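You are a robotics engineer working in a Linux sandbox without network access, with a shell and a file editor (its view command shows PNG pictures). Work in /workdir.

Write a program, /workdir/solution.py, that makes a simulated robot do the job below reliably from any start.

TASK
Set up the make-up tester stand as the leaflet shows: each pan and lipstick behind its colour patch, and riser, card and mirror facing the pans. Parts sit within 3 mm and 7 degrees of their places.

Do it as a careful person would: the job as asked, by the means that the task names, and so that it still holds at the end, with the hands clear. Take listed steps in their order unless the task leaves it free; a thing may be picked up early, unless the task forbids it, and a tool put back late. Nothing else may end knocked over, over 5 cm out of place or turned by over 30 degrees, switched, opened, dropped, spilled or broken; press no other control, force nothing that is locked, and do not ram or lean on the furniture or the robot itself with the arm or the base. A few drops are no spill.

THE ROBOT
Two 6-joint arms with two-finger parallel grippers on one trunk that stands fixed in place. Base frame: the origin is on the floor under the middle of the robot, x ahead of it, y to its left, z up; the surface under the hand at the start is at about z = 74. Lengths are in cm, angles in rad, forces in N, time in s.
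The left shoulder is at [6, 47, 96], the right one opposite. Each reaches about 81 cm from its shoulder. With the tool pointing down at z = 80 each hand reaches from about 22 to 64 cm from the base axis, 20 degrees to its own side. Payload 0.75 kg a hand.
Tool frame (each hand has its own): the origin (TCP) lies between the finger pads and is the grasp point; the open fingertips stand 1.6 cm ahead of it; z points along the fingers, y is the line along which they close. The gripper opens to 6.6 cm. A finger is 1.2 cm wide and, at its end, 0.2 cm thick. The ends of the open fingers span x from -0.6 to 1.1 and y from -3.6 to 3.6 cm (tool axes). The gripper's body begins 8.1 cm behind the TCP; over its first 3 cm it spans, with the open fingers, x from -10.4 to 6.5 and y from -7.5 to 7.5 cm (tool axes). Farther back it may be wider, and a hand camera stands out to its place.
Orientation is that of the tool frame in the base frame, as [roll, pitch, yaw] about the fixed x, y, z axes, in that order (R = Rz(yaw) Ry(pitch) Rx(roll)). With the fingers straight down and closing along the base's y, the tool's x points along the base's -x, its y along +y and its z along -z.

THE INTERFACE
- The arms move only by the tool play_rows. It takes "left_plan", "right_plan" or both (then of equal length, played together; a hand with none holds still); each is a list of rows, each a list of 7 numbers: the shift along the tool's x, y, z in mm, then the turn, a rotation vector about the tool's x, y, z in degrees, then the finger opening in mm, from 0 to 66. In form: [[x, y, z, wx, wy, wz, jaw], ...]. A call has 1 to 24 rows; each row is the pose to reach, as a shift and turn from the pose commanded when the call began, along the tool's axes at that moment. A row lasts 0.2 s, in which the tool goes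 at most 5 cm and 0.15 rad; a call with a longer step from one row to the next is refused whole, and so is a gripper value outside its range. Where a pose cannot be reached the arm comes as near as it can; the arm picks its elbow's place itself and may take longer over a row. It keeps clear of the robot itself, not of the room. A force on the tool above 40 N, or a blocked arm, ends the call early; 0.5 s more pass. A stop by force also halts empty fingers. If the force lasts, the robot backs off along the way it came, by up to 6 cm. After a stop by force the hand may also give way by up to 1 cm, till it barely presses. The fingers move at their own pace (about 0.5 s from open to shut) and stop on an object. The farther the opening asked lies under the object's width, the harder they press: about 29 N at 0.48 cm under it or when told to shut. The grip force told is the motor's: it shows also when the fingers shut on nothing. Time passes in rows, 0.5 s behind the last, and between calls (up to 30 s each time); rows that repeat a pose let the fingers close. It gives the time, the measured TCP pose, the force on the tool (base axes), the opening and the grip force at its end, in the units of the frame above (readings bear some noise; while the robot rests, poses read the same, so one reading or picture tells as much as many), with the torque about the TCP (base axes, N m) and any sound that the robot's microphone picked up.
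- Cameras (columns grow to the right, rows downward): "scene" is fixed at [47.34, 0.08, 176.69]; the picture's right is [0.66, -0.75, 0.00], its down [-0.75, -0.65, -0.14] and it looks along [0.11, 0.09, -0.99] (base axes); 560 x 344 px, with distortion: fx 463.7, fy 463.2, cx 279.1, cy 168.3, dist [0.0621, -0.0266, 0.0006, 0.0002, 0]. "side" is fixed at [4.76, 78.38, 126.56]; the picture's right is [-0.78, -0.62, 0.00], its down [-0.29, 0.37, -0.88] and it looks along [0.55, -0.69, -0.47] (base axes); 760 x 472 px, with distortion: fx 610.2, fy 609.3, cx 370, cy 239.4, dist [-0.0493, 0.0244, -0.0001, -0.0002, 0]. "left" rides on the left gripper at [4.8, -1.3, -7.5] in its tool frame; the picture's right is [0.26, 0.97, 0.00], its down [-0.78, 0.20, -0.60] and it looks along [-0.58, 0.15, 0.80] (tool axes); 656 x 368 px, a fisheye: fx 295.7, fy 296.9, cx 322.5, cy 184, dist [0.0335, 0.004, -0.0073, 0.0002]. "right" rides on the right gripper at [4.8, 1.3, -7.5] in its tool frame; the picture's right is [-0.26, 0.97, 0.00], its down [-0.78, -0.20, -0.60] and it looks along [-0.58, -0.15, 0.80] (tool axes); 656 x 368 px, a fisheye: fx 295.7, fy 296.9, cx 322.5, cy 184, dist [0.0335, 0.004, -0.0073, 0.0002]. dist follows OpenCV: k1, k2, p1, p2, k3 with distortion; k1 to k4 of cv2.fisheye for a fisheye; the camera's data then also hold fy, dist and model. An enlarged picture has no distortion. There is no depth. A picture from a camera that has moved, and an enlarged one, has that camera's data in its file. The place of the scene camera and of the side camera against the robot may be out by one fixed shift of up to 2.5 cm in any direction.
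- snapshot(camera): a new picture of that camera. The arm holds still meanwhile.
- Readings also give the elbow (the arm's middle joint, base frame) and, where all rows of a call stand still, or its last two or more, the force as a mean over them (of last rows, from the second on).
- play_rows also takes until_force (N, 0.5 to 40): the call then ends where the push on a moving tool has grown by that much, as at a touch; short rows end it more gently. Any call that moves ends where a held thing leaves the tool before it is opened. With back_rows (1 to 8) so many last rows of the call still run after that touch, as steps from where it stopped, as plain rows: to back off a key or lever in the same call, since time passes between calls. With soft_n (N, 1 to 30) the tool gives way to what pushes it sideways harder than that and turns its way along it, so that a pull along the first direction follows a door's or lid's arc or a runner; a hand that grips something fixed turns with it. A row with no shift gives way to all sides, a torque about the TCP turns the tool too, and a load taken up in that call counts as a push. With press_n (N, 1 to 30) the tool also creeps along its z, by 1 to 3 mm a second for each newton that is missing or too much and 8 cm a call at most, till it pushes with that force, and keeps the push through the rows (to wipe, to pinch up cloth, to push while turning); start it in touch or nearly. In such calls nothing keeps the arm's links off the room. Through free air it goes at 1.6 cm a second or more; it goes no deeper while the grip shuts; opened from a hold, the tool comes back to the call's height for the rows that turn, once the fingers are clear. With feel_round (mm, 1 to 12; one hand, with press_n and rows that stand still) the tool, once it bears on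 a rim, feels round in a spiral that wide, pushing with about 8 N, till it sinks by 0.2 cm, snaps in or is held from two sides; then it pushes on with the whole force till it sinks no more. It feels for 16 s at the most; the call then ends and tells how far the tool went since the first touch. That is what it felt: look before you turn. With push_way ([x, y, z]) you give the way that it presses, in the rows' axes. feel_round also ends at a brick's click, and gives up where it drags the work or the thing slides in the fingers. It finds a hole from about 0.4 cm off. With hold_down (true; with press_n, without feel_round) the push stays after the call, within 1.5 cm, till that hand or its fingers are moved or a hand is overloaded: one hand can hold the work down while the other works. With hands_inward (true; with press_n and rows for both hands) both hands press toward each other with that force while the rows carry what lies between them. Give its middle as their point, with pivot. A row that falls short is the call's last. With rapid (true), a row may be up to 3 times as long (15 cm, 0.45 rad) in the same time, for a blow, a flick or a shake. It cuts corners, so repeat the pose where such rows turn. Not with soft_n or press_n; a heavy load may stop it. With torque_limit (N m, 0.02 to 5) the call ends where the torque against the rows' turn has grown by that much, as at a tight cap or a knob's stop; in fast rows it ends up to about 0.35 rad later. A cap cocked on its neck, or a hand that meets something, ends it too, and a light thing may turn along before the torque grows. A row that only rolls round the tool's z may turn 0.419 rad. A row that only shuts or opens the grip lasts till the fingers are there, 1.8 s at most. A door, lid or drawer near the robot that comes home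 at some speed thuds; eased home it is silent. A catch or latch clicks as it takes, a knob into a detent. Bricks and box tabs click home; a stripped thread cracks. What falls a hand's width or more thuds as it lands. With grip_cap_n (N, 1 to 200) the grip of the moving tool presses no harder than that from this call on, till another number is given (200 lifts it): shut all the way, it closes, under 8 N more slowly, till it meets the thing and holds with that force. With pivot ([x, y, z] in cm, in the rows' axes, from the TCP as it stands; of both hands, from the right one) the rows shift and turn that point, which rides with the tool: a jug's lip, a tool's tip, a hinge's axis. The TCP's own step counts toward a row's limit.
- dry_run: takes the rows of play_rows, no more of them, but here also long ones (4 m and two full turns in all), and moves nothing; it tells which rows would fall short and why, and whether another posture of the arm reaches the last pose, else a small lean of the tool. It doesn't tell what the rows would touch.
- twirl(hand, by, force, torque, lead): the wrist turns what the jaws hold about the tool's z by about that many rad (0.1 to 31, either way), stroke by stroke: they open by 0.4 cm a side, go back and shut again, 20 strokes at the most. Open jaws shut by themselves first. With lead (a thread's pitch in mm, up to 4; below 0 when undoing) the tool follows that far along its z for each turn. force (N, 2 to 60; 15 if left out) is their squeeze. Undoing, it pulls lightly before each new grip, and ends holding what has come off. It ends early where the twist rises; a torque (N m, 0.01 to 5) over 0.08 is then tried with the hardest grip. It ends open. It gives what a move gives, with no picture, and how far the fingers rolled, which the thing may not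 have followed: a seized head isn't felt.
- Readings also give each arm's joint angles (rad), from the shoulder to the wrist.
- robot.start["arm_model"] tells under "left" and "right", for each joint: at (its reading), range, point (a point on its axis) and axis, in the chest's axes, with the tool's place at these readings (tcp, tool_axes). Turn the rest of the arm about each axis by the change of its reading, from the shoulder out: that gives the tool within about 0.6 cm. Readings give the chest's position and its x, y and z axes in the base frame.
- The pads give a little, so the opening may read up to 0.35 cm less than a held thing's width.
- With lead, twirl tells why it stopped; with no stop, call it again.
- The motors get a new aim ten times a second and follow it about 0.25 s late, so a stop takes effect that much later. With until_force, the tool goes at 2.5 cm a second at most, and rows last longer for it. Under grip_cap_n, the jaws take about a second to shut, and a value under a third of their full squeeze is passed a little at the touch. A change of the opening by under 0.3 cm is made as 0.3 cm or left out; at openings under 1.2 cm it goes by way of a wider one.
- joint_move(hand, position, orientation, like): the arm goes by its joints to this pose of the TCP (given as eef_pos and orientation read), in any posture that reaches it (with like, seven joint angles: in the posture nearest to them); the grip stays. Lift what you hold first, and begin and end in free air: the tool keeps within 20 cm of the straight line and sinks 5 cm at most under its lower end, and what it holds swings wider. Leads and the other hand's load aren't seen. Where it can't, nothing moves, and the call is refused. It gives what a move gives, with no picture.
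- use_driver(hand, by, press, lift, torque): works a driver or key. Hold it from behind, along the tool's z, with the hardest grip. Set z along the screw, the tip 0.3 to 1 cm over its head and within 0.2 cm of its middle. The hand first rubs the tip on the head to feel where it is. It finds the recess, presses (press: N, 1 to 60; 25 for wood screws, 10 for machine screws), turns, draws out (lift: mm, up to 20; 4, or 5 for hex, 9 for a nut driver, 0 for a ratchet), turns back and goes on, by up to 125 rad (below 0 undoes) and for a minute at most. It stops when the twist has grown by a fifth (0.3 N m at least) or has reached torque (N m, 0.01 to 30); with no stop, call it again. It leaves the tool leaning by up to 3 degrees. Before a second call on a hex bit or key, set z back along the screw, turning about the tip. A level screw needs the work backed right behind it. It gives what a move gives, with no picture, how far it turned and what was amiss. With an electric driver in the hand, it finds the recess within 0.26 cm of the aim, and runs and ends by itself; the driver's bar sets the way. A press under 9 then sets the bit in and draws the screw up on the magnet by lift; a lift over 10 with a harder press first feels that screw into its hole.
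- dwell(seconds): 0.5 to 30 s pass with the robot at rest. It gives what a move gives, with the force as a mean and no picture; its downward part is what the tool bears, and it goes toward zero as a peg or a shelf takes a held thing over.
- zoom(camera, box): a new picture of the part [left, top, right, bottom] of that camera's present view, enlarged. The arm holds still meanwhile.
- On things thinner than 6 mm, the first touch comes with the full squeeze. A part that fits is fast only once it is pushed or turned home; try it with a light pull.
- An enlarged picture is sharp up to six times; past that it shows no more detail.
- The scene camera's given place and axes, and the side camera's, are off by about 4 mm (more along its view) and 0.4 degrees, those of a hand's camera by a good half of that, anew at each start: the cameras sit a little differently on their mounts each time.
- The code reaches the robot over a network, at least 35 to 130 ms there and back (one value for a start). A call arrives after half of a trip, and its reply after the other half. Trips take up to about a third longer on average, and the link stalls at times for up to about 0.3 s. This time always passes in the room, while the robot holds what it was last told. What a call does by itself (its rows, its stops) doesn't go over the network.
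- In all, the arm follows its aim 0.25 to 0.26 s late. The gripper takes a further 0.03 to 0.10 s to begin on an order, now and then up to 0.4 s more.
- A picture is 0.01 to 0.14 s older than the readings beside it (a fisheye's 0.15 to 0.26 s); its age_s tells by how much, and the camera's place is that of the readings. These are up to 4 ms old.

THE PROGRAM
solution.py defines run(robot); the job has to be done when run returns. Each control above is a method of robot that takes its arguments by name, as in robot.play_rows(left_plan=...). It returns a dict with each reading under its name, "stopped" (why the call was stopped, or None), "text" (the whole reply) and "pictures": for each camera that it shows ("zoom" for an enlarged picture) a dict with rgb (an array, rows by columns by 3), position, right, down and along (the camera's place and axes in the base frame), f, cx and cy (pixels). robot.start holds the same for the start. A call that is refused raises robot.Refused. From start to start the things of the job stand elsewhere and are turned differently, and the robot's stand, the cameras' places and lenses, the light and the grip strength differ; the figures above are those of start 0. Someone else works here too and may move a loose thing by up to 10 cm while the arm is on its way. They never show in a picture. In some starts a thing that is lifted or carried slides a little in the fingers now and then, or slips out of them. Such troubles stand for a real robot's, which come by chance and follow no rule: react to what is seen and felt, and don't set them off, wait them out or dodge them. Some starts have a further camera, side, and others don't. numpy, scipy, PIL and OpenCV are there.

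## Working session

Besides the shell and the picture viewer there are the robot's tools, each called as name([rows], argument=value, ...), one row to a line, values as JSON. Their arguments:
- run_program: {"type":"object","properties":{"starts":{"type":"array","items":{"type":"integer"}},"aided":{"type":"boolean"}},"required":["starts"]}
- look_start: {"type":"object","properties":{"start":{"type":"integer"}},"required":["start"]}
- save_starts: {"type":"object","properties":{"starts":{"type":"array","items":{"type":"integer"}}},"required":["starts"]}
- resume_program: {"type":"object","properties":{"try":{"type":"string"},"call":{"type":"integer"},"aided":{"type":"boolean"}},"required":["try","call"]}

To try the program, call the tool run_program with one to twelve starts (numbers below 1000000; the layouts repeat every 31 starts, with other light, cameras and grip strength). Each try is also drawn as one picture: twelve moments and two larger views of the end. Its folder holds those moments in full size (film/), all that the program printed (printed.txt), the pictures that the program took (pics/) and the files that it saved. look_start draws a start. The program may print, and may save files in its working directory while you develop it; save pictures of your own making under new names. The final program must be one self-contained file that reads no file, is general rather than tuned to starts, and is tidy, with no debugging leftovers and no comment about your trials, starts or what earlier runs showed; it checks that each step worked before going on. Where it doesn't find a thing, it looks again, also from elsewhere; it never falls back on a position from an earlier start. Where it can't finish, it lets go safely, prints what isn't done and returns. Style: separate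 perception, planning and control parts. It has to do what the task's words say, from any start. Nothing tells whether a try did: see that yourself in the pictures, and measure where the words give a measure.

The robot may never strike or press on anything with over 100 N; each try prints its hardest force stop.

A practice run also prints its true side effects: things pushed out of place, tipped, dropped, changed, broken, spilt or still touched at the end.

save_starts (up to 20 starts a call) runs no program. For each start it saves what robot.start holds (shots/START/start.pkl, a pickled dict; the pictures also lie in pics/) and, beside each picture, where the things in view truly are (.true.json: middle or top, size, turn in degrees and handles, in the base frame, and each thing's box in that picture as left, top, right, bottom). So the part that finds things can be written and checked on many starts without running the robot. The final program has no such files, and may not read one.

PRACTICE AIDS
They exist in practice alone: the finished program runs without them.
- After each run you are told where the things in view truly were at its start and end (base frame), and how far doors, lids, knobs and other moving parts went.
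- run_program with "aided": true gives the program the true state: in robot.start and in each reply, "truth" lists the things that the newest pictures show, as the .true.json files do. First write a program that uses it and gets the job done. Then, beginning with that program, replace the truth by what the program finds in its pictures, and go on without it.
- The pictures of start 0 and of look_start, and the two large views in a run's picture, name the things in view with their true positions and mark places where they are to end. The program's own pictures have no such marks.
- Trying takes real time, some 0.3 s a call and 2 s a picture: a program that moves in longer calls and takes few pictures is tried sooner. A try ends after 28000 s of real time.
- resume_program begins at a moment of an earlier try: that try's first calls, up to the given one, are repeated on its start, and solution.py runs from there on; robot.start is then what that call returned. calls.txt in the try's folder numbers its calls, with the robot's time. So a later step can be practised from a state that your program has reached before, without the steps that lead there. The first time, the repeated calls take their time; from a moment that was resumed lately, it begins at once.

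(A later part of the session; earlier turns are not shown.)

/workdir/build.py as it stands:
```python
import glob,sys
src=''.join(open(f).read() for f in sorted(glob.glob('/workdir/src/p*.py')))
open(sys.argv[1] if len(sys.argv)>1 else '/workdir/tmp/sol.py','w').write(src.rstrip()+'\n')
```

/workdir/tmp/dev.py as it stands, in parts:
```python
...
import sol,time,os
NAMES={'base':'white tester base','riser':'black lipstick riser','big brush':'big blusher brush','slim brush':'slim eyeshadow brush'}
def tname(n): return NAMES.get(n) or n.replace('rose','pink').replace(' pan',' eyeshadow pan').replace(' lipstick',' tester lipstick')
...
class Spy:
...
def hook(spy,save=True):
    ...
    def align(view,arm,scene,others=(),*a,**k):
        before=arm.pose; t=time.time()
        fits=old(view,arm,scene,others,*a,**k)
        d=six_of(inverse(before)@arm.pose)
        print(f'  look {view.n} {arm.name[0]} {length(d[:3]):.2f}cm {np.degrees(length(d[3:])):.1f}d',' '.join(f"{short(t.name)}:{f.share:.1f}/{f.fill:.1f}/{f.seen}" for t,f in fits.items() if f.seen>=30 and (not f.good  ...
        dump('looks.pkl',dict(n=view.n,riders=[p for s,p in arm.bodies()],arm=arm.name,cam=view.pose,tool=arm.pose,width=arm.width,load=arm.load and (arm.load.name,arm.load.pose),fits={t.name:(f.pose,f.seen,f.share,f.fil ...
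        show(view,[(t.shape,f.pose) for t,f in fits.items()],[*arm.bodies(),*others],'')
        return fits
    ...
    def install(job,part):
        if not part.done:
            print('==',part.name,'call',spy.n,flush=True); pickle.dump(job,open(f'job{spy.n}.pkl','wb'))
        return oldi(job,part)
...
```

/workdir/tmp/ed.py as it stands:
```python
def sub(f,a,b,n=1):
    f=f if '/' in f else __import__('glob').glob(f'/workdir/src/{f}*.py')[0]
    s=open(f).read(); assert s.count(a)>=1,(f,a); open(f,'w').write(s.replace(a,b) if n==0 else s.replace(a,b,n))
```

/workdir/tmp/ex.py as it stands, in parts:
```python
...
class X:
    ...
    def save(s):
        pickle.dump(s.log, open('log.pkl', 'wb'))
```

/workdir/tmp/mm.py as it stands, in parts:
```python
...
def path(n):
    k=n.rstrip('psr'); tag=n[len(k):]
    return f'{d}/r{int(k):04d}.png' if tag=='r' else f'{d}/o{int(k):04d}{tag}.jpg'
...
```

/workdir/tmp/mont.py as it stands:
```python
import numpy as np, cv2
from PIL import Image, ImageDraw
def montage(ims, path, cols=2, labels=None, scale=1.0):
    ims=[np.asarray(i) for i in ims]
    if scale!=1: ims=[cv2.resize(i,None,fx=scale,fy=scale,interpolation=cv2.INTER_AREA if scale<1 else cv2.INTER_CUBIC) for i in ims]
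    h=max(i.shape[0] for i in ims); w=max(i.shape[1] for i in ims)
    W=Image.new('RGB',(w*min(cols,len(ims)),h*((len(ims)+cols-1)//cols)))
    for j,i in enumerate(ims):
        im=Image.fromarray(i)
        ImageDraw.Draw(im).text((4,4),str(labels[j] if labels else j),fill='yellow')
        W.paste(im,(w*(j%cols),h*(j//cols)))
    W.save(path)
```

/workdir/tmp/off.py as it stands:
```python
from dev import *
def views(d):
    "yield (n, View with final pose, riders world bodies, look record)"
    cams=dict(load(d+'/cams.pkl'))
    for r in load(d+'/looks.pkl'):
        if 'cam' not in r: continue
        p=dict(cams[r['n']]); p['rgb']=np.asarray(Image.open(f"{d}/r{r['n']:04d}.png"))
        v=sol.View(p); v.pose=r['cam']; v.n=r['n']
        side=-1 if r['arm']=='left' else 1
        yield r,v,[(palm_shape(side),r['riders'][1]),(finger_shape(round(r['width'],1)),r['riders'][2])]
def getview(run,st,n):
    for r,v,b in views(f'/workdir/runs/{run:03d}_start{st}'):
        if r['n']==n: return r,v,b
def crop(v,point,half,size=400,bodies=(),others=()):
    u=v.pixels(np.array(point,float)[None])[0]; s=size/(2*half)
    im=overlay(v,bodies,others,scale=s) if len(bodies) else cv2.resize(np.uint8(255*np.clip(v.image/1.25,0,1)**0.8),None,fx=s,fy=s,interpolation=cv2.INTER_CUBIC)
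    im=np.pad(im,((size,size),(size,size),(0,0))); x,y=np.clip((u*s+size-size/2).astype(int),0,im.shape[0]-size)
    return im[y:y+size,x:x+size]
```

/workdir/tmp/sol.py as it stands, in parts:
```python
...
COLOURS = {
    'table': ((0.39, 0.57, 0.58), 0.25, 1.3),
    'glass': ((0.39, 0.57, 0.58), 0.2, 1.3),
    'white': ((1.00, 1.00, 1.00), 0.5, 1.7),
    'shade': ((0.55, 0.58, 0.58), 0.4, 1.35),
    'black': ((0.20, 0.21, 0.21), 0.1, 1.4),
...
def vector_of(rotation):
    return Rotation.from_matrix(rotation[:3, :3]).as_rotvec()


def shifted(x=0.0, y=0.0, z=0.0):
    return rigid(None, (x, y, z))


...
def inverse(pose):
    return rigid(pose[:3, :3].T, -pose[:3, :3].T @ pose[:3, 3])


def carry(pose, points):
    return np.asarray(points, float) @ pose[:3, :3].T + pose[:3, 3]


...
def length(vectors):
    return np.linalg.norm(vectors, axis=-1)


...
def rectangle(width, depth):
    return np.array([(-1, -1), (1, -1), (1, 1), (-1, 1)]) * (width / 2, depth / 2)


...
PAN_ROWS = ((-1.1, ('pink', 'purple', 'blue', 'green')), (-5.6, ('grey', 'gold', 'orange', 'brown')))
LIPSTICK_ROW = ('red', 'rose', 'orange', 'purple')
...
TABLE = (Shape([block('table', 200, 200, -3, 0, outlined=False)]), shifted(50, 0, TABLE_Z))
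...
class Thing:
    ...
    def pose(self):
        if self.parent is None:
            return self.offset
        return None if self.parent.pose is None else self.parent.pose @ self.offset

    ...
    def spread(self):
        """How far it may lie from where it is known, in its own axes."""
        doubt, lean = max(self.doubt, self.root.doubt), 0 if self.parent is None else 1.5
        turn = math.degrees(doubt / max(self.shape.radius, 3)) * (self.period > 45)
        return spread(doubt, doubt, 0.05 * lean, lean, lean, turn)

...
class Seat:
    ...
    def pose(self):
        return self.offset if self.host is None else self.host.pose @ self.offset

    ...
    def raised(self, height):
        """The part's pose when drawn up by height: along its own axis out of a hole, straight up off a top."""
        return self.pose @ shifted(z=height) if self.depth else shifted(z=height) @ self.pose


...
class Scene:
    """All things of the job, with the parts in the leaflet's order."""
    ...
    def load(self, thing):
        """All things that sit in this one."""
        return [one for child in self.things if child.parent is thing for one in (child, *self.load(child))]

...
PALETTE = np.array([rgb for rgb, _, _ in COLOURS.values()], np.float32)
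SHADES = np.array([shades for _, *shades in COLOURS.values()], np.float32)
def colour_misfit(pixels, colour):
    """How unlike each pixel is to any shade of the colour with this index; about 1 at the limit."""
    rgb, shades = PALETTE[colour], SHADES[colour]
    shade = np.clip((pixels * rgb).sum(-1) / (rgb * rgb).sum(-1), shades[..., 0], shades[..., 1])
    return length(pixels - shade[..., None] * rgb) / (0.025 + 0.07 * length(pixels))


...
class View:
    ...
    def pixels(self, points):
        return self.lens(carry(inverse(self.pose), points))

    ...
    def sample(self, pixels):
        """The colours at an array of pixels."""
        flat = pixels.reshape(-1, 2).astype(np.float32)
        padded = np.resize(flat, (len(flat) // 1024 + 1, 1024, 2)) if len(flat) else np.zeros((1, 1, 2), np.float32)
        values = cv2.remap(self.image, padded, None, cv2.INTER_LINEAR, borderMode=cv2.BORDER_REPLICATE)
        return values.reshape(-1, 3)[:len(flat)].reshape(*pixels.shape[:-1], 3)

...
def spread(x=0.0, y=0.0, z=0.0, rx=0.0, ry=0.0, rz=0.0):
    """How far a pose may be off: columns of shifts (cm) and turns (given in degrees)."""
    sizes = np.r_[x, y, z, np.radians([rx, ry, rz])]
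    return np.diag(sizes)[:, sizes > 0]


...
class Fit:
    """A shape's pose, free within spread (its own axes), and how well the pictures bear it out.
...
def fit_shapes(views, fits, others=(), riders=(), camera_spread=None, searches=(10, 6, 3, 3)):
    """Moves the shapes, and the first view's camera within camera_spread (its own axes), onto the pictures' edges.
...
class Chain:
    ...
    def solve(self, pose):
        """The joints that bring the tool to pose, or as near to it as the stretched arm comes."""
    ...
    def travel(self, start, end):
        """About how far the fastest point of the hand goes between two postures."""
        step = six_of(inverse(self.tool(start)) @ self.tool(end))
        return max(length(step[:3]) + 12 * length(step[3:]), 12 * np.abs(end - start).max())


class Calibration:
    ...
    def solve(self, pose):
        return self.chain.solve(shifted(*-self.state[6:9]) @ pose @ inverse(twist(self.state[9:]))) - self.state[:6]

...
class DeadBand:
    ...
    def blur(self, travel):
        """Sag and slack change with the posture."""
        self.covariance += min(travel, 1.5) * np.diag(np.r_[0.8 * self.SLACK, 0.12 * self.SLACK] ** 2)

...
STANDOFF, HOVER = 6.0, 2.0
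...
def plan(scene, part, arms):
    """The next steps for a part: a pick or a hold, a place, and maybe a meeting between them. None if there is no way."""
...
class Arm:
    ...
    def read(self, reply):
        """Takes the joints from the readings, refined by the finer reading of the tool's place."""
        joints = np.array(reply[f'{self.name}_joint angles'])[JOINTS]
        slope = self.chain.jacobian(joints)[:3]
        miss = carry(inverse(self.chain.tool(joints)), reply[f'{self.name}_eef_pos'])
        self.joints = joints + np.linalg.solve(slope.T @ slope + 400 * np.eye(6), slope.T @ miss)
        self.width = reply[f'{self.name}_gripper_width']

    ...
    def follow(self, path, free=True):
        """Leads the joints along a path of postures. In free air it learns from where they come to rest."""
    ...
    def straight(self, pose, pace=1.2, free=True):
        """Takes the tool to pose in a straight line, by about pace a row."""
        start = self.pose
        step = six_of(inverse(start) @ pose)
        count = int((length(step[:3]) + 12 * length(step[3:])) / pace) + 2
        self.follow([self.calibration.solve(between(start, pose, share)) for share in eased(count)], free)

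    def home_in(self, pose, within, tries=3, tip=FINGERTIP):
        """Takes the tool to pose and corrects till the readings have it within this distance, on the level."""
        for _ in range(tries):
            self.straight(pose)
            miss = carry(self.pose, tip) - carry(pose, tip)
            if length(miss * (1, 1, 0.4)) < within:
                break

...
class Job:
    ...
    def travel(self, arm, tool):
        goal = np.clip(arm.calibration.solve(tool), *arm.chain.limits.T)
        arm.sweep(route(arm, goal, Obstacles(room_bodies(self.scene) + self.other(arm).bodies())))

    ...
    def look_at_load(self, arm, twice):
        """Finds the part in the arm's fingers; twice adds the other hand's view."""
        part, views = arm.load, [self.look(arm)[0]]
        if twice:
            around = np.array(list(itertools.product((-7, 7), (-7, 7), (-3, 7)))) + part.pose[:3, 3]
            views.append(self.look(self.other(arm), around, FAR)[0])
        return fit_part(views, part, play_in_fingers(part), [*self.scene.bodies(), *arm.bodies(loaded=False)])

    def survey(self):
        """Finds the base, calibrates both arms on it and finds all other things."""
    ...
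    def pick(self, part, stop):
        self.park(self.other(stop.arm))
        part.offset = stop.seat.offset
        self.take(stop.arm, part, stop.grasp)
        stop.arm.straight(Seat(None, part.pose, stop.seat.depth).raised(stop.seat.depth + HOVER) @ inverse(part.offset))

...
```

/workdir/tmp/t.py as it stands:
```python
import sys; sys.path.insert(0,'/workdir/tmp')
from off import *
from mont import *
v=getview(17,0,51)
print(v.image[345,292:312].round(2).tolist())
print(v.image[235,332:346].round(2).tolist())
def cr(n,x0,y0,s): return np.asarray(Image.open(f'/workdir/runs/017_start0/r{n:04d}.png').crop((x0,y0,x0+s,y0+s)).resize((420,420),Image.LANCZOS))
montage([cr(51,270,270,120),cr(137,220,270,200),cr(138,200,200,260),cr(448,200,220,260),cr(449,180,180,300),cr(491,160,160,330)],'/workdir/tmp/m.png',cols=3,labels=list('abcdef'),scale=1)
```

View /workdir/tmp/m.png

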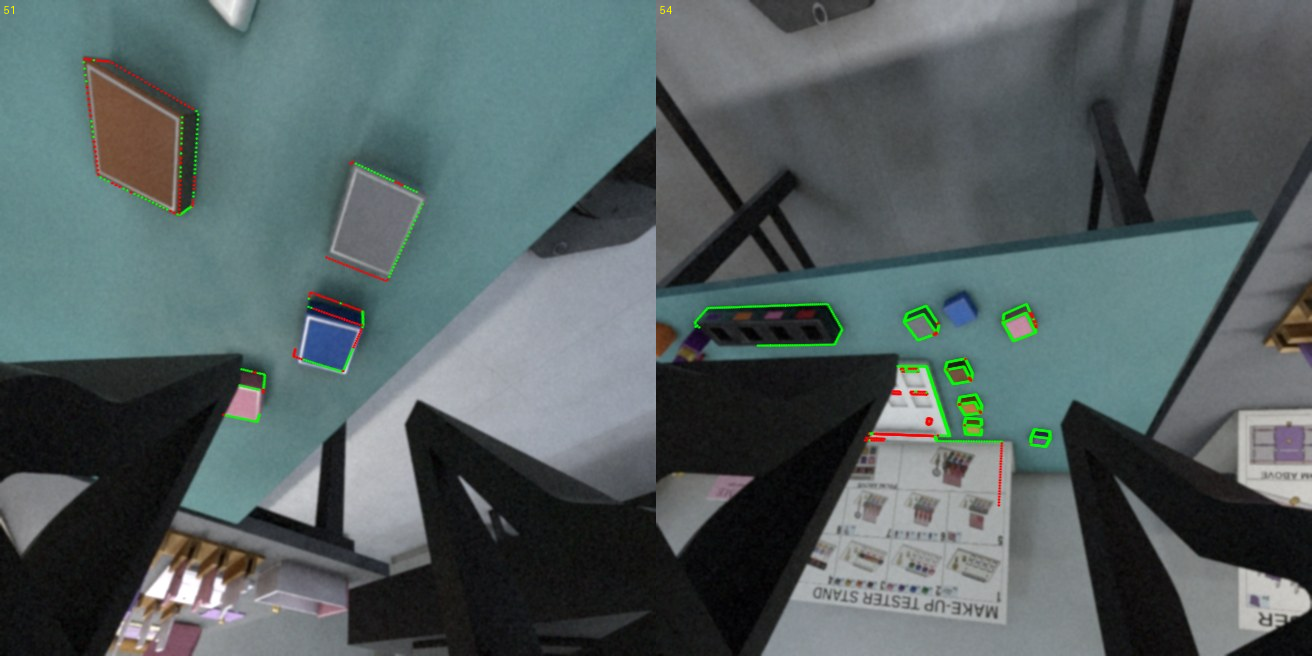

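```bash
cd /workdir && sed -i 's/v=getview(17,0,51)/v=getview(17,0,51)[1]/; s/print(v.image\[345,292:312\].round(2).tolist())/print(v.image[345,294:312:2].astype(float).round(2).tolist())/; s/print(v.image\[235,332:346\].round(2).tolist())//' tmp/t.py && python3 tmp/t.py
```

```text
[[0.36, 0.47, 0.46], [0.36, 0.46, 0.46], [0.33, 0.42, 0.47], [0.44, 0.5, 0.61], [0.92, 0.95, 1.08], [0.59, 0.65, 0.82], [0.2, 0.31, 0.6], [0.16, 0.29, 0.62], [0.17, 0.3, 0.62]]
```

View /workdir/tmp/m.png

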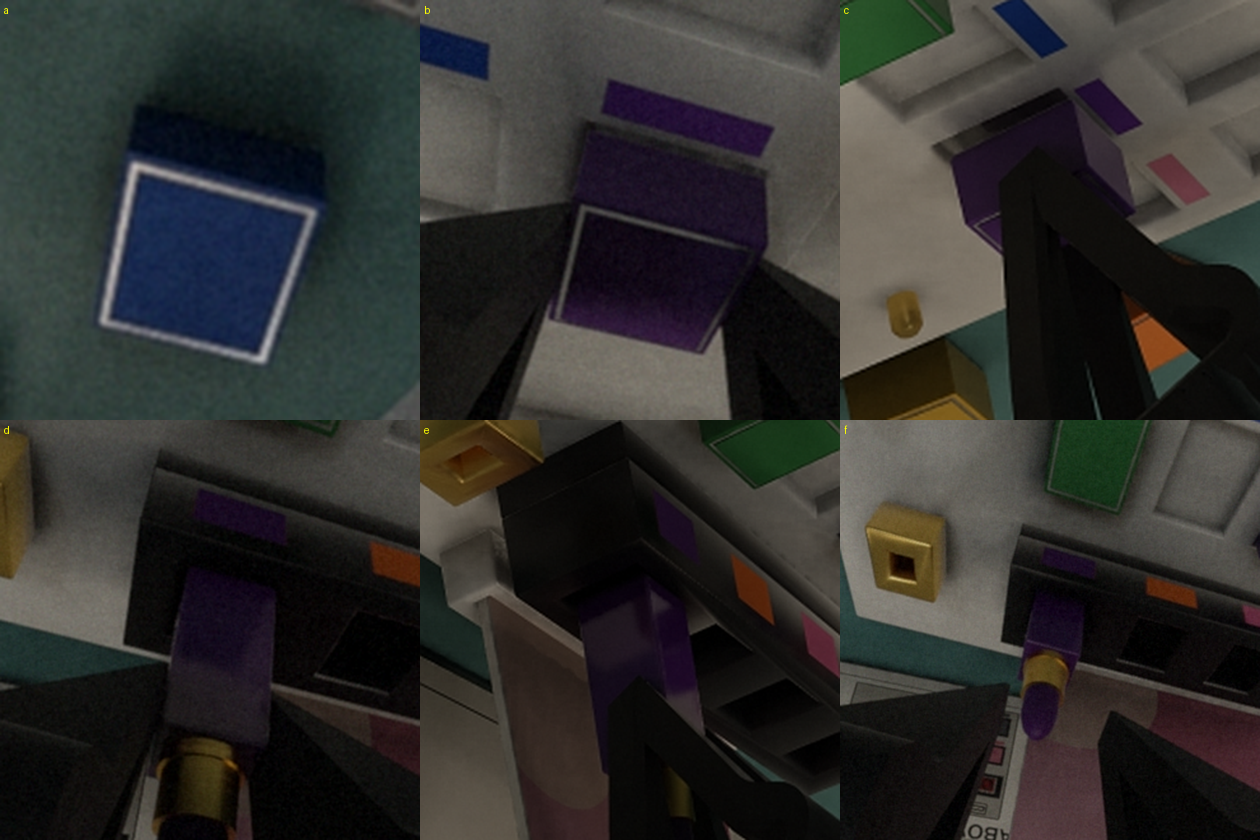

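```bash
cd /workdir && cat > tmp/t.py <<'EOF'
import sys; sys.path.insert(0,'/workdir/tmp')
from off import *
from mont import *
def rect(v,pose,z,x0,x1,y0,y1,s=45,g=1.0):
    X,Y=np.meshgrid(np.arange(x0,x1,1/s),np.arange(y1,y0,-1/s)); P=np.stack([X,Y,0*X+z],-1)
    im=v.sample(v.pixels(carry(pose,P))); im=np.uint8(255*np.clip(im/g,0,1)**0.7).copy()
    def px(x,y): return (int((x-x0)*s),int((y1-y)*s))
    return im,px
ims=[]
for n in (453,506):
  r,v,b=getview(17,0,n); P=r['fits']['riser'][0]; print(n,(inverse(r['fits']['base'][0])@P)[:3,3].round(2),r['fits']['riser'][1:])
for n in (356,491,517,385):
    r,v,b=getview(17,0,n); P=r['fits']['riser'][0]; print(n,(inverse(r['fits']['base'][0])@P)[:3,3].round(2),r['fits']['riser'][1:])
    im,px=rect(v,P,2.78,-8.5,8.5,-2.2,2.2,s=70,g=0.4)
    for x in (-6,-2,2,6): cv2.rectangle(im,px(x-0.93,-0.93),px(x+0.93,0.93),(0,255,0),1)
    cv2.rectangle(im,px(-8,-1.7),px(8,1.7),(255,0,0),1); ims.append(im)
Image.fromarray(np.vstack(ims[:3])).save('tmp/m.png')
for r in load('runs/017_start0/looks.pkl'):
    if 'fits' in r and r['n']>356 and r['n']<640 and 'riser' in r['fits'] and r['fits']['riser'][1]>100: print(r['n'],r['arm'][0],(inverse(r['fits']['base'][0])@r['fits']['riser'][0])[:3,3].round(2),end='; ')
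EOF
python3 tmp/t.py
```

```text
453 [-3.49  3.56  1.56] (231, np.float64(0.7748917748917749), np.float64(0.8691509110586983))
506 [-3.58  3.57  1.59] (242, np.float64(0.8842975206611571), np.float64(0.9100577430387514))
356 [-3.5   3.41  1.61] (156, np.float64(0.7884615384615384), np.float64(0.9427097320556641))
491 [-3.53  3.53  1.57] (222, np.float64(0.8243243243243243), np.float64(0.9237008996911951))
517 [-3.49  3.53  1.61] (262, np.float64(0.916030534351145), np.float64(0.8876649349107655))
385 [-3.47  3.57  1.59] (55, np.float64(1.0), np.float64(0.8661665762624433))
368 r [-3.51  3.55  1.58]; 390 r [-3.52  3.51  1.61]; 395 r [-3.53  3.51  1.61]; 400 r [-3.53  3.51  1.6 ]; 405 r [-3.53  3.51  1.6 ]; 412 r [-3.52  3.51  1.61]; 417 r [-3.53  3.51  1.61]; 422 r [-3.53  3.51  1.6 ]; 427 r [-3.53  3.51  1.61]; 444 l [-3.49  3.52  1.56]; 448 l [-3.49  3.54  1.57]; 449 r [-3.54  3.52  1.61]; 453 l [-3.49  3.56  1.56]; 454 r [-3.55  3.52  1.61]; 458 l [-3.47  3.62  1.55]; 459 r [-3.54  3.55  1.6 ]; 465 l [-3.47  3.59  1.57]; 466 r [-3.54  3.55  1.61]; 470 l [-3.48  3.62  1.55]; 471 r [-3.54  3.55  1.59]; 477 l [-3.47  3.56  1.58]; 478 r [-3.53  3.55  1.61]; 481 l [-3.48  3.55  1.58]; 482 r [-3.54  3.55  1.6 ]; 484 l [-3.48  3.59  1.57]; 485 r [-3.53  3.55  1.6 ]; 488 l [-3.51  3.56  1.59]; 491 l [-3.53  3.53  1.57]; 502 l [-3.57  3.58  1.6 ]; 506 l [-3.58  3.57  1.59]; 507 r [-3.56  3.53  1.61]; 510 l [-3.57  3.57  1.57]; 511 r [-3.56  3.53  1.61]; 514 l [-3.53  3.53  1.59]; 517 l [-3.49  3.53  1.61]; 529 r [-3.53  3.49  1.59]; 531 r [-3.54  3.49  1.61]; 533 r [-3.53  3.48  1.6 ]; 547 l [-3.51  3.54  1.62]; 551 l [-3.52  3.54  1.62]; 552 r [-3.54  3.51  1.58]; 556 l [-3.51  3.54  1.62]; 557 r [-3.54  3.51  1.58]; 561 l [-3.52  3.54  1.61]; 562 r [-3.54  3.51  1.58]; 566 l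 [-3.52  3.53  1.61]; 567 r [-3.54  3.5   1.58]; 573 l [-3.49  3.58  1.62]; 574 r [-3.53  3.54  1.58]; 578 l [-3.49  3.57  1.63]; 579 r [-3.53  3.54  1.58]; 581 l [-3.49  3.58  1.63]; 582 r [-3.53  3.54  1.58]; 586 l [-3.49  3.58  1.63]; 587 r [-3.53  3.54  1.58]; 592 l [-3.5   3.58  1.63]; 593 r [-3.52  3.54  1.58]; 599 l [-3.51  3.59  1.62]; 600 r [-3.53  3.56  1.59]; 604 l [-3.5   3.59  1.62]; 605 r [-3.53  3.56  1.59]; 609 l [-3.5   3.59  1.62]; 610 r [-3.53  3.56  1.59]; 612 l [-3.5   3.59  1.63]; 613 r [-3.53  3.56  1.59]; 616 l [-3.54  3.56  1.63]; 619 l [-3.52  3.57  1.61]; 630 l [-3.52  3.55  1.61]; 634 l [-3.51  3.54  1.62]; 635 r [-3.55  3.52  1.6 ]; 638 l [-3.48  3.54  1.61]; 
```

View /workdir/tmp/m.png

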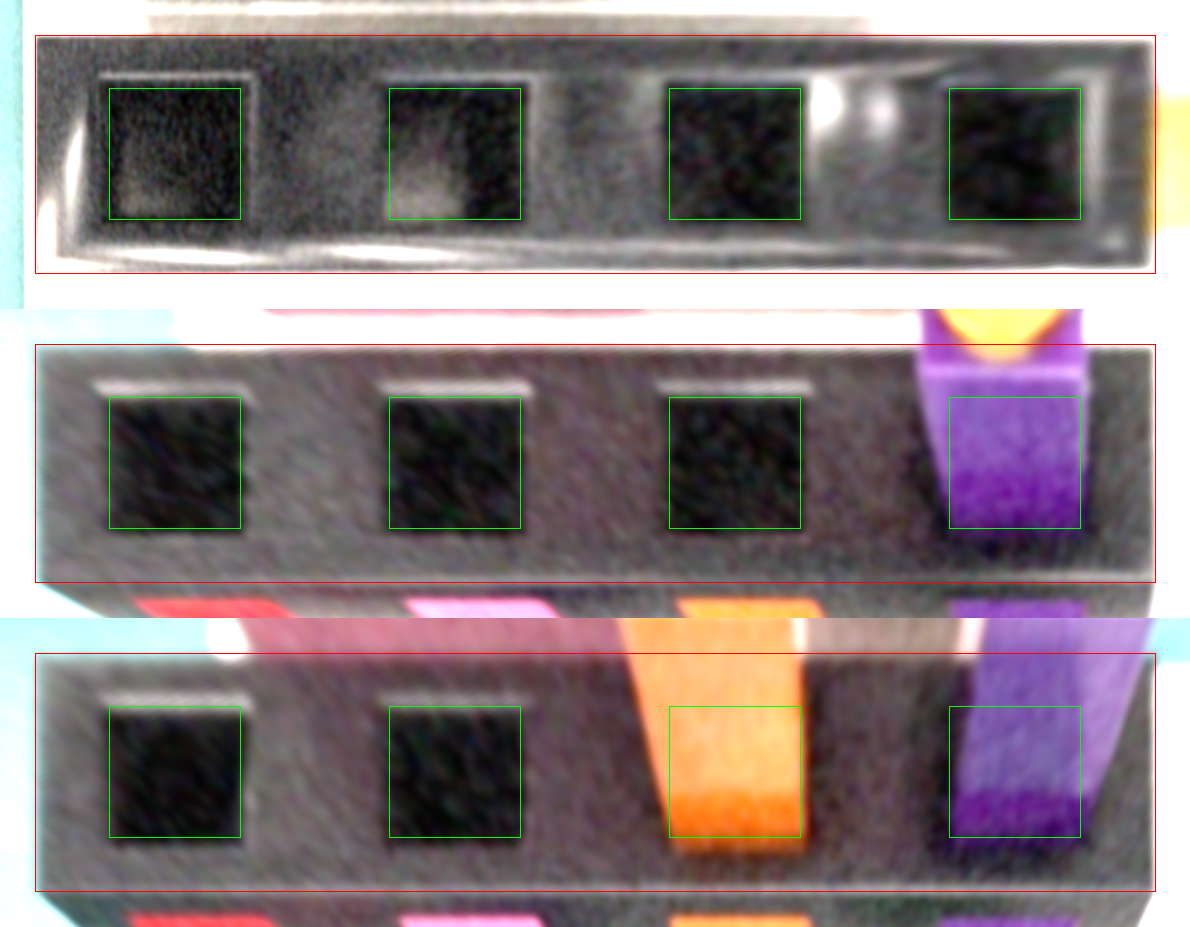

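```bash
cd /workdir && cat > tmp/po.py <<'EOF'
"po.py RUN START n n n : crops of part fits"
import sys; sys.path.insert(0,'/workdir/tmp')
from off import *
from mont import *
run,st=int(sys.argv[1]),sys.argv[2]; d=f'/workdir/runs/{run:03d}_start{st}'
ns=[int(a) for a in sys.argv[3:]]; V={r['n']:(r,v,b) for r,v,b in views(d) if r['n'] in ns}
S={t.name:t for t in Scene().things}; ims=[]
recs={n:r for r in load(d+'/looks.pkl') if 'part' in r for n in r['ns']}
for n in ns:
    r,v,b=V[n]; p=recs[n]; sh=S[p['part']].shape; c=carry(p['pose'],sh.middle*(1,1,0.7))
    half=sh.radius*1.25*v.focal/length(c-v.pose[:3,3])
    b=b+[x for m in p['ns'] if m in V and m!=n for x in V[m][2]]
    ims.append(crop(v,c,half,420,[(sh,p['pose'])],[TABLE,*b,*[(S[k].shape,f[0]) for k,f in r['fits'].items() if k!=p['part']]]))
montage(ims,'/workdir/tmp/m.png',cols=3,labels=[str(n) for n in ns],scale=1)
EOF
python3 tmp/po.py 17 0 453 454 458 459 566 567; sed -n '/== rose/,/== red/p' runs/017_start0/log.txt | grep -v look | head -40
```

```text
== rose lipstick call 517
rose lipstick cost 0.63 [('right', 20, 0.0), ('right', 20, 0.0)] 2 0
  part [529] 0.64/0.68/173 [ 0.11 -0.02 -0.  ] [-0.3 -1.7  0.2]
  part [531] 0.67/0.61/173 [ 0.01 -0.01 -0.02] [-0.1  0.2  0.1]
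   miss [0.07 0.01 0.28] [ 0.   0.1 -0.2]
   sunk [0.29 0.09 0.14]
  part [533] 0.67/0.67/173 [ 0.  0. -0.] [ 0.1 -0.1  0. ]
   seen [0.2  0.05 0.08] 0.4
rose lipstick cost 0.2 [('left', 25, 0.0), ('left', 25, 0.0)] 2 0
  part [547] 0.39/0.86/172 [-0.12 -0.02  0.17] [ 0.7 -2.5 -0.2]
  part [551, 552] 0.42/0.80/222 [-0.08  0.01 -0.02] [ 0.  -0.1 -0.1]
   miss [-0.09  0.16  1.63] [0.2 0.3 0.1]
  part [556, 557] 0.44/0.78/220 [ 0.01  0.03 -0.01] [ 0.3 -1.  -0. ]
   miss [ 0.1  -0.08  1.89] [-0.2 -0.1  0.1]
  part [561, 562] 0.43/0.80/219 [ 0.01  0.03 -0.01] [ 0.3 -1.1 -0.1]
   miss [ 0.11 -0.17  1.93] [-0.1 -0.2 -0.4]
  part [566, 567] 0.47/0.78/220 [0.   0.03 0.01] [ 0.4 -1.2 -0. ]
   miss [-0.02  0.01  1.67] [ 0.3 -1.2 -0.1]
   sunk [ 0.13 -0.    1.26]
  part [573, 574] 0.42/0.80/219 [-0.13 -0.05 -0.02] [-0.4  1.5 -0.8]
   miss [0.1  0.1  1.73] [ 0.2 -0.2 -0.2]
  part [578, 579] 0.43/0.79/219 [-0.04 -0.01  0.01] [-0.1  0.3 -0. ]
   miss [ 0.16 -0.05  1.89] [ 0.  -0.2 -0.1]
  part [581, 582] 0.48/0.80/221 [-0.05 -0.01  0.  ] [-0.1  0.4 -0. ]
   miss [-0.1  -0.02  1.79] [-0.1  0.5  0.1]
  part [586, 587] 0.45/0.81/219 [ 0.06  0.01 -0.  ] [ 0.1 -0.4  0. ]
   miss [0.12 0.03 1.82] [ 0.1 -0.4 -0.1]
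   sunk [0.16 0.02 1.24]
  part [592, 593] 0.46/0.84/216 [-0.02 -0.   -0.01] [-0.1  0.3  0. ]
   miss [ 0.05 -0.    1.81] [-0.2  0.3 -0. ]
   sunk [ 0.13 -0.03  1.27]
  part [599, 600] 0.46/0.82/220 [-0.02 -0.01  0.04] [ 0.  -0.3  0. ]
   miss [-0.05  0.05  1.6 ] [ 0.2 -0.2 -0.1]
  part [604, 605] 0.48/0.80/222 [ 0.04  0.01 -0.01] [ 0.1 -0.1 -0. ]
   miss [-0.1   0.06  1.63] [ 0.2  0.1 -0. ]
  part [609, 610] 0.49/0.83/220 [-0.01 -0.   -0.02] [-0.1  0.4 -0.1]
   miss [-0.02 -0.08  1.72] [-0.3  0.5  0.1]
  part [612, 613] 0.51/0.83/220 [-0.02 -0.01  0.02] [ 0.  -0.3  0.1]
   miss [-0.06 -0.02  1.75] [-0.2  0.   0.1]
   sunk [-0.   -0.01  0.88]
```

View /workdir/tmp/m.png

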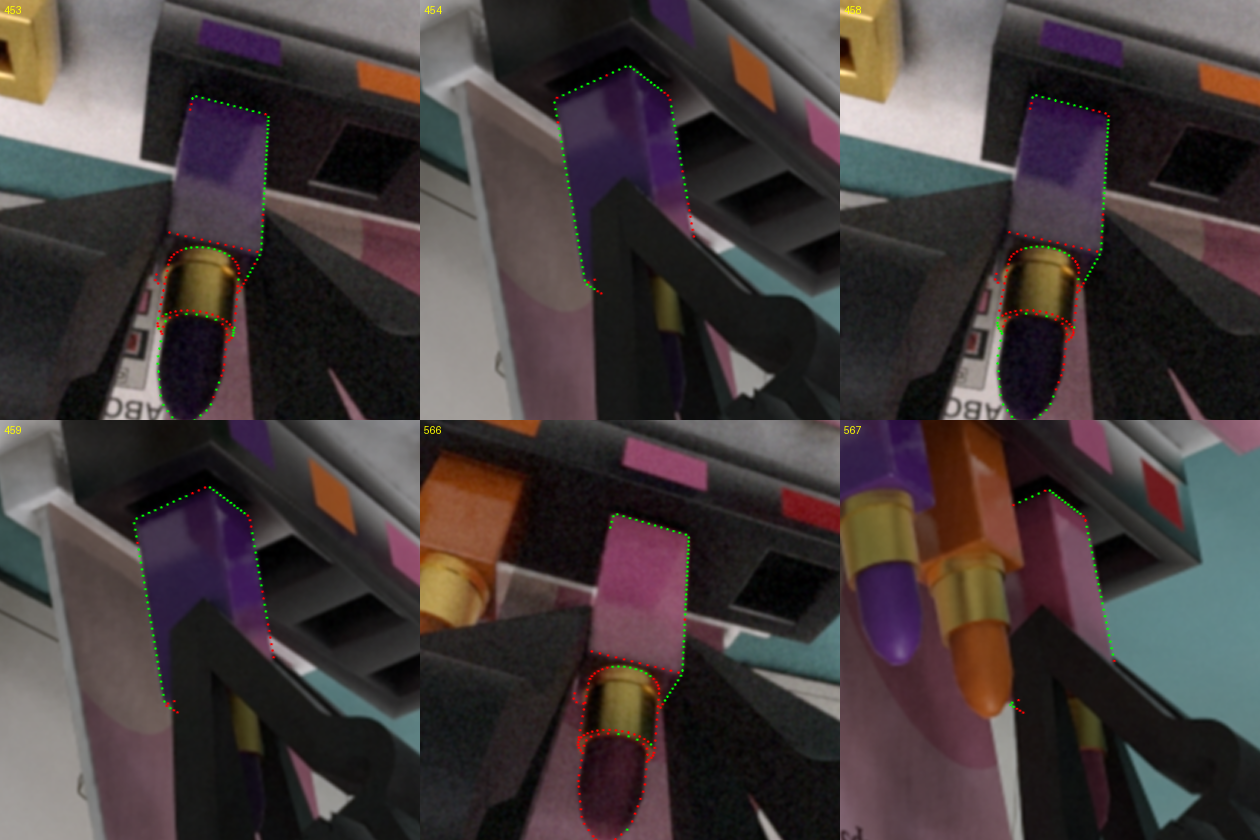

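```bash
cd /workdir && python3 - <<'EOF'
import sys; sys.path.insert(0,'tmp')
from ed import sub
sub('p30','''def colour_misfit(pixels, colour):
    """How unlike each pixel is to any shade of the colour with this index; about 1 at the limit."""
    rgb, shades = PALETTE[colour], SHADES[colour]
    shade = np.clip((pixels * rgb).sum(-1) / (rgb * rgb).sum(-1), shades[..., 0], shades[..., 1])
''','''def colour_misfit(pixels, colour, glint=0.0):
    """How unlike each pixel is to any shade of the colour with this index, whitened by glint; about 1 at the limit."""
    rgb, shades = (1 - glint) * PALETTE[colour] + glint, np.maximum(SHADES[colour], 0.5 * bool(glint))
    shade = np.clip((pixels * rgb).sum(-1) / (rgb * rgb).sum(-1), shades[..., 0], shades[..., 1])
''')
sub('p30','''    contrast = length(step)''','''    glinting = 0.6 + np.minimum(colour_misfit(inside, inner, 0.45), colour_misfit(inside, inner, 0.85))
    fits_inner = np.where(GLOSSY[inner] & ~PALE[outer], np.minimum(fits_inner, glinting), fits_inner)
    contrast = length(step)''')
sub('p30','''def colour_misfit(''','''def colour_misfit(''')
sub('p30','''COLOURS.values()], np.float32)


''','''COLOURS.values()], np.float32)
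GLOSSY = np.isin(list(COLOURS), [colour for _, row in PAN_ROWS for colour in row] + list(LIPSTICK_ROW))
PALE = np.isin(list(COLOURS), ['white', 'shade'])


''')
EOF
python3 build.py && cat > tmp/t.py <<'EOF'
import sys; sys.path.insert(0,'/workdir/tmp')
from off import *
S={t.name:t for t in Scene().things}
import collections; acc=collections.defaultdict(list)
for r,v,b in views('/workdir/runs/017_start0'):
    if r['n']>340 or r['n']%2 or 59<r['n']<121: continue
    fits={k:Fit(S[k].shape,f[0],spread(.3,.3,rz=5)) for k,f in r['fits'].items() if 'pan' in k and f[1]>40}
    oth=[(S[k].shape,f[0]) for k,f in r['fits'].items() if k not in fits]
    if not fits or r['load']: continue
    fit_shapes([v],list(fits.values()),[TABLE,*b,*oth],searches=(8,4,3))
    for k,f in fits.items():
        if f.pose[2,3]<74.5: acc[k].append((r['fits'][k][2],f.share))
for k,a in acc.items(): a=np.array(a); print(k,len(a),a.mean(0).round(2),a.min(0).round(2))
r,v,b=getview(17,0,51); f=Fit(S['blue pan'].shape,r['fits']['blue pan'][0],spread(.3,.3,rz=5)); fit_shapes([v],[f],[TABLE,*b],searches=(14,8,4,3)); print(f.share,f.fill,f.pose[:3,3],r['fits']['blue pan'][0][:3,3])
EOF
python3 tmp/t.py
cat > solution.py <<'EOF'
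import sys; sys.path.insert(0,'/workdir/tmp')
from dev import *
import traceback
def trial(job,part,stop,aside,method):
    arm,seat=stop.arm,stop.seat
    def tool_at(h,a=aside): return seat.raised(h)@shifted(*a)@inverse(part.offset)
    def miss(): m=inverse(seat.pose)@part.pose; return f'{m[:3,3].round(2)} {np.degrees(vector_of(m)).round(1)}'
    arm.home_in(tool_at(seat.depth+0.35),0.1,tip=part.offset[:3,3]); job.look_at_load(arm,False)
    arm.home_in(tool_at(seat.depth+0.25),0.06,tip=part.offset[:3,3])
    print('TRIAL',part.name,aside,method,'from',miss())
    t=time.time()
    if method[0]=='feel':
        way=(arm.pose[:3,:3].T@[0,0,-1.]).round(4).tolist()
        r=job.robot.play_rows(**{arm.name+'_plan':[[0,0,0,0,0,0,0]]*2},press_n=method[1],feel_round=method[2],push_way=way)
        arm.read(r); arm.aim=arm.joints; arm.ways=np.zeros(6); arm.band.blur(2)
        print('  TEXT',r['text'][:420].replace('\n',' '),'| t',r['t'],r[arm.name+'_force'])
    else:
        _,push,rad=method; n=22
        path=[tool_at(seat.depth-push*min(1,(i+1)/4),np.add(aside,rad*min(1,i/14)*np.array([math.cos(i*0.75),math.sin(i*0.75)]))) for i in range(n)]
        arm.follow([arm.calibration.solve(p) for p in path],False)
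    print('  AFTER',miss(),f'{time.time()-t:.1f}s'); job.look_at_load(arm,False); print('  SEEN ',miss())
    arm.straight(shifted(z=seat.depth+0.8-(inverse(seat.pose)@part.pose)[2,3])@arm.pose,0.6)
    print('  UP   ',miss())
def main(robot):
    job=Job(robot); job.survey(); P={p.name:p for p in job.scene.parts}
    job.install(P['riser'])
    for name in ('orange lipstick','blue pan','slim brush'):
        part=P[name]; cost,steps=plan(job.scene,part,job.arms); stop=steps[1]
        job.pick(part,steps[0]); arm=stop.arm
        job.travel(arm,stop.seat.raised(stop.seat.depth+HOVER)@inverse(part.offset)); job.look_at_load(arm,False)
        arm.home_in(stop.seat.raised(stop.seat.depth+0.4)@inverse(part.offset),0.1); job.look_at_load(arm,True)
        for aside,method in [((0.28,0),('wig',0.4,0.35)),((-0.28,0),('wig',0.4,0.35)),((0,0.28),('wig',0.4,0.35)),((0.28,0),('feel',3,5)),((-0.28,0),('feel',3,5)),((0,0.28),('feel',8,5))]:
            try: trial(job,part,stop,aside,method)
            except (Trouble,robot.Refused) as e: print('Trouble',e)
        job.install(part)
def run(robot):
    out=sys.stdout; sys.stdout=open('log.txt','w',buffering=1); t0=time.time()
    robot=Spy(robot); hook(robot,False)
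    try: main(robot)
    except Exception: traceback.print_exc(file=sys.stdout)
    sys.stdout=out; print(robot.n,time.time()-t0)
EOF
```

```text
green pan 1 [0.97 0.97] [0.97 0.97]
blue pan 9 [0.89 0.92] [0.7  0.77]
purple pan 5 [0.92 0.92] [0.84 0.82]
pink pan 5 [0.83 0.88] [0.58 0.74]
brown pan 6 [0.87 0.88] [0.73 0.74]
orange pan 5 [0.95 0.88] [0.9  0.48]
gold pan 13 [0.93 0.95] [0.81 0.83]
grey pan 12 [0.85 0.86] [0.53 0.57]
0.9850746268656716 0.7837465922037761 [39.   33.86 74.  ] [39.21 33.68 74.  ]
```

run_program(starts=[0])

```text
start 0: the program ran to its end; ended at 761 s after 442 calls; force stops 1, the hardest at 40 N; side effects: ts blue is still touched; picture: runs/018_start0/film.png
truly, at the start (base frame, cm): white tester base middle [54.0, 14.5, 76.1], turned -94.0 degrees; black lipstick riser middle [39.1, 9.6, 75.4], turned -94.0 degrees; blue eyeshadow pan middle [39.6, 33.1, 74.7], turned -70.0 degrees; grey eyeshadow pan middle [40.9, 28.2, 74.7], turned -74.0 degrees; brown eyeshadow pan middle [48.6, 30.8, 74.7], turned -81.0 degrees; pink eyeshadow pan middle [42.0, 39.2, 74.7], turned -69.0 degrees; orange eyeshadow pan middle [55.6, 31.0, 74.7], turned 11.0 degrees; green eyeshadow pan middle [55.1, 38.6, 74.7], turned 54.0 degrees; gold eyeshadow pan middle [61.3, 30.4, 74.7], turned 174.0 degrees; purple eyeshadow pan middle [65.0, 41.6, 74.7], turned -102.0 degrees; orange tester lipstick middle [38.9, -7.3, 77.7], turned -117.0 degrees; purple tester lipstick middle [39.6, -1.2, 77.7], turned -62.0 degrees; red tester lipstick middle [42.9, -7.1, 77.7], turned -68.0 degrees; pink tester lipstick middle [47.6, -10.5, 77.7], turned -108.0 degrees; big blusher brush middle [54.4, -10.2, 80.9], turned -72.0 degrees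; slim eyeshadow brush middle [55.8, -14.5, 80.7], turned -72.0 degrees
truly, at the end (base frame, cm): white tester base middle [54.0, 14.4, 76.1], turned -94.0 degrees; black lipstick riser middle [55.8, 15.4, 77.0], turned -99.0 degrees; blue eyeshadow pan middle [53.4, 15.6, 78.9], turned 176.0 degrees; grey eyeshadow pan middle [40.9, 28.2, 74.7], turned -74.0 degrees; brown eyeshadow pan middle [48.6, 30.8, 74.7], turned -81.0 degrees; pink eyeshadow pan middle [42.0, 39.2, 74.7], turned -69.0 degrees; orange eyeshadow pan middle [55.6, 31.0, 74.7], turned 11.0 degrees; green eyeshadow pan middle [55.1, 38.6, 74.7], turned 54.0 degrees; gold eyeshadow pan middle [61.3, 30.4, 74.7], turned 174.0 degrees; purple eyeshadow pan middle [65.0, 41.6, 74.7], turned -102.0 degrees; orange tester lipstick middle [41.5, 15.6, 77.7], turned -2.0 degrees; purple tester lipstick middle [39.6, -1.2, 77.7], turned -62.0 degrees; red tester lipstick middle [42.9, -7.1, 77.7], turned -68.0 degrees; pink tester lipstick middle [47.6, -10.5, 77.7], turned -108.0 degrees; big blusher brush middle [54.4, -10.2, 80.9], turned -72.0 degrees; slim eyeshadow brush middle [55.8, -14.5, 80.7], turned -72.0 degrees
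442 795.3362629413605
```

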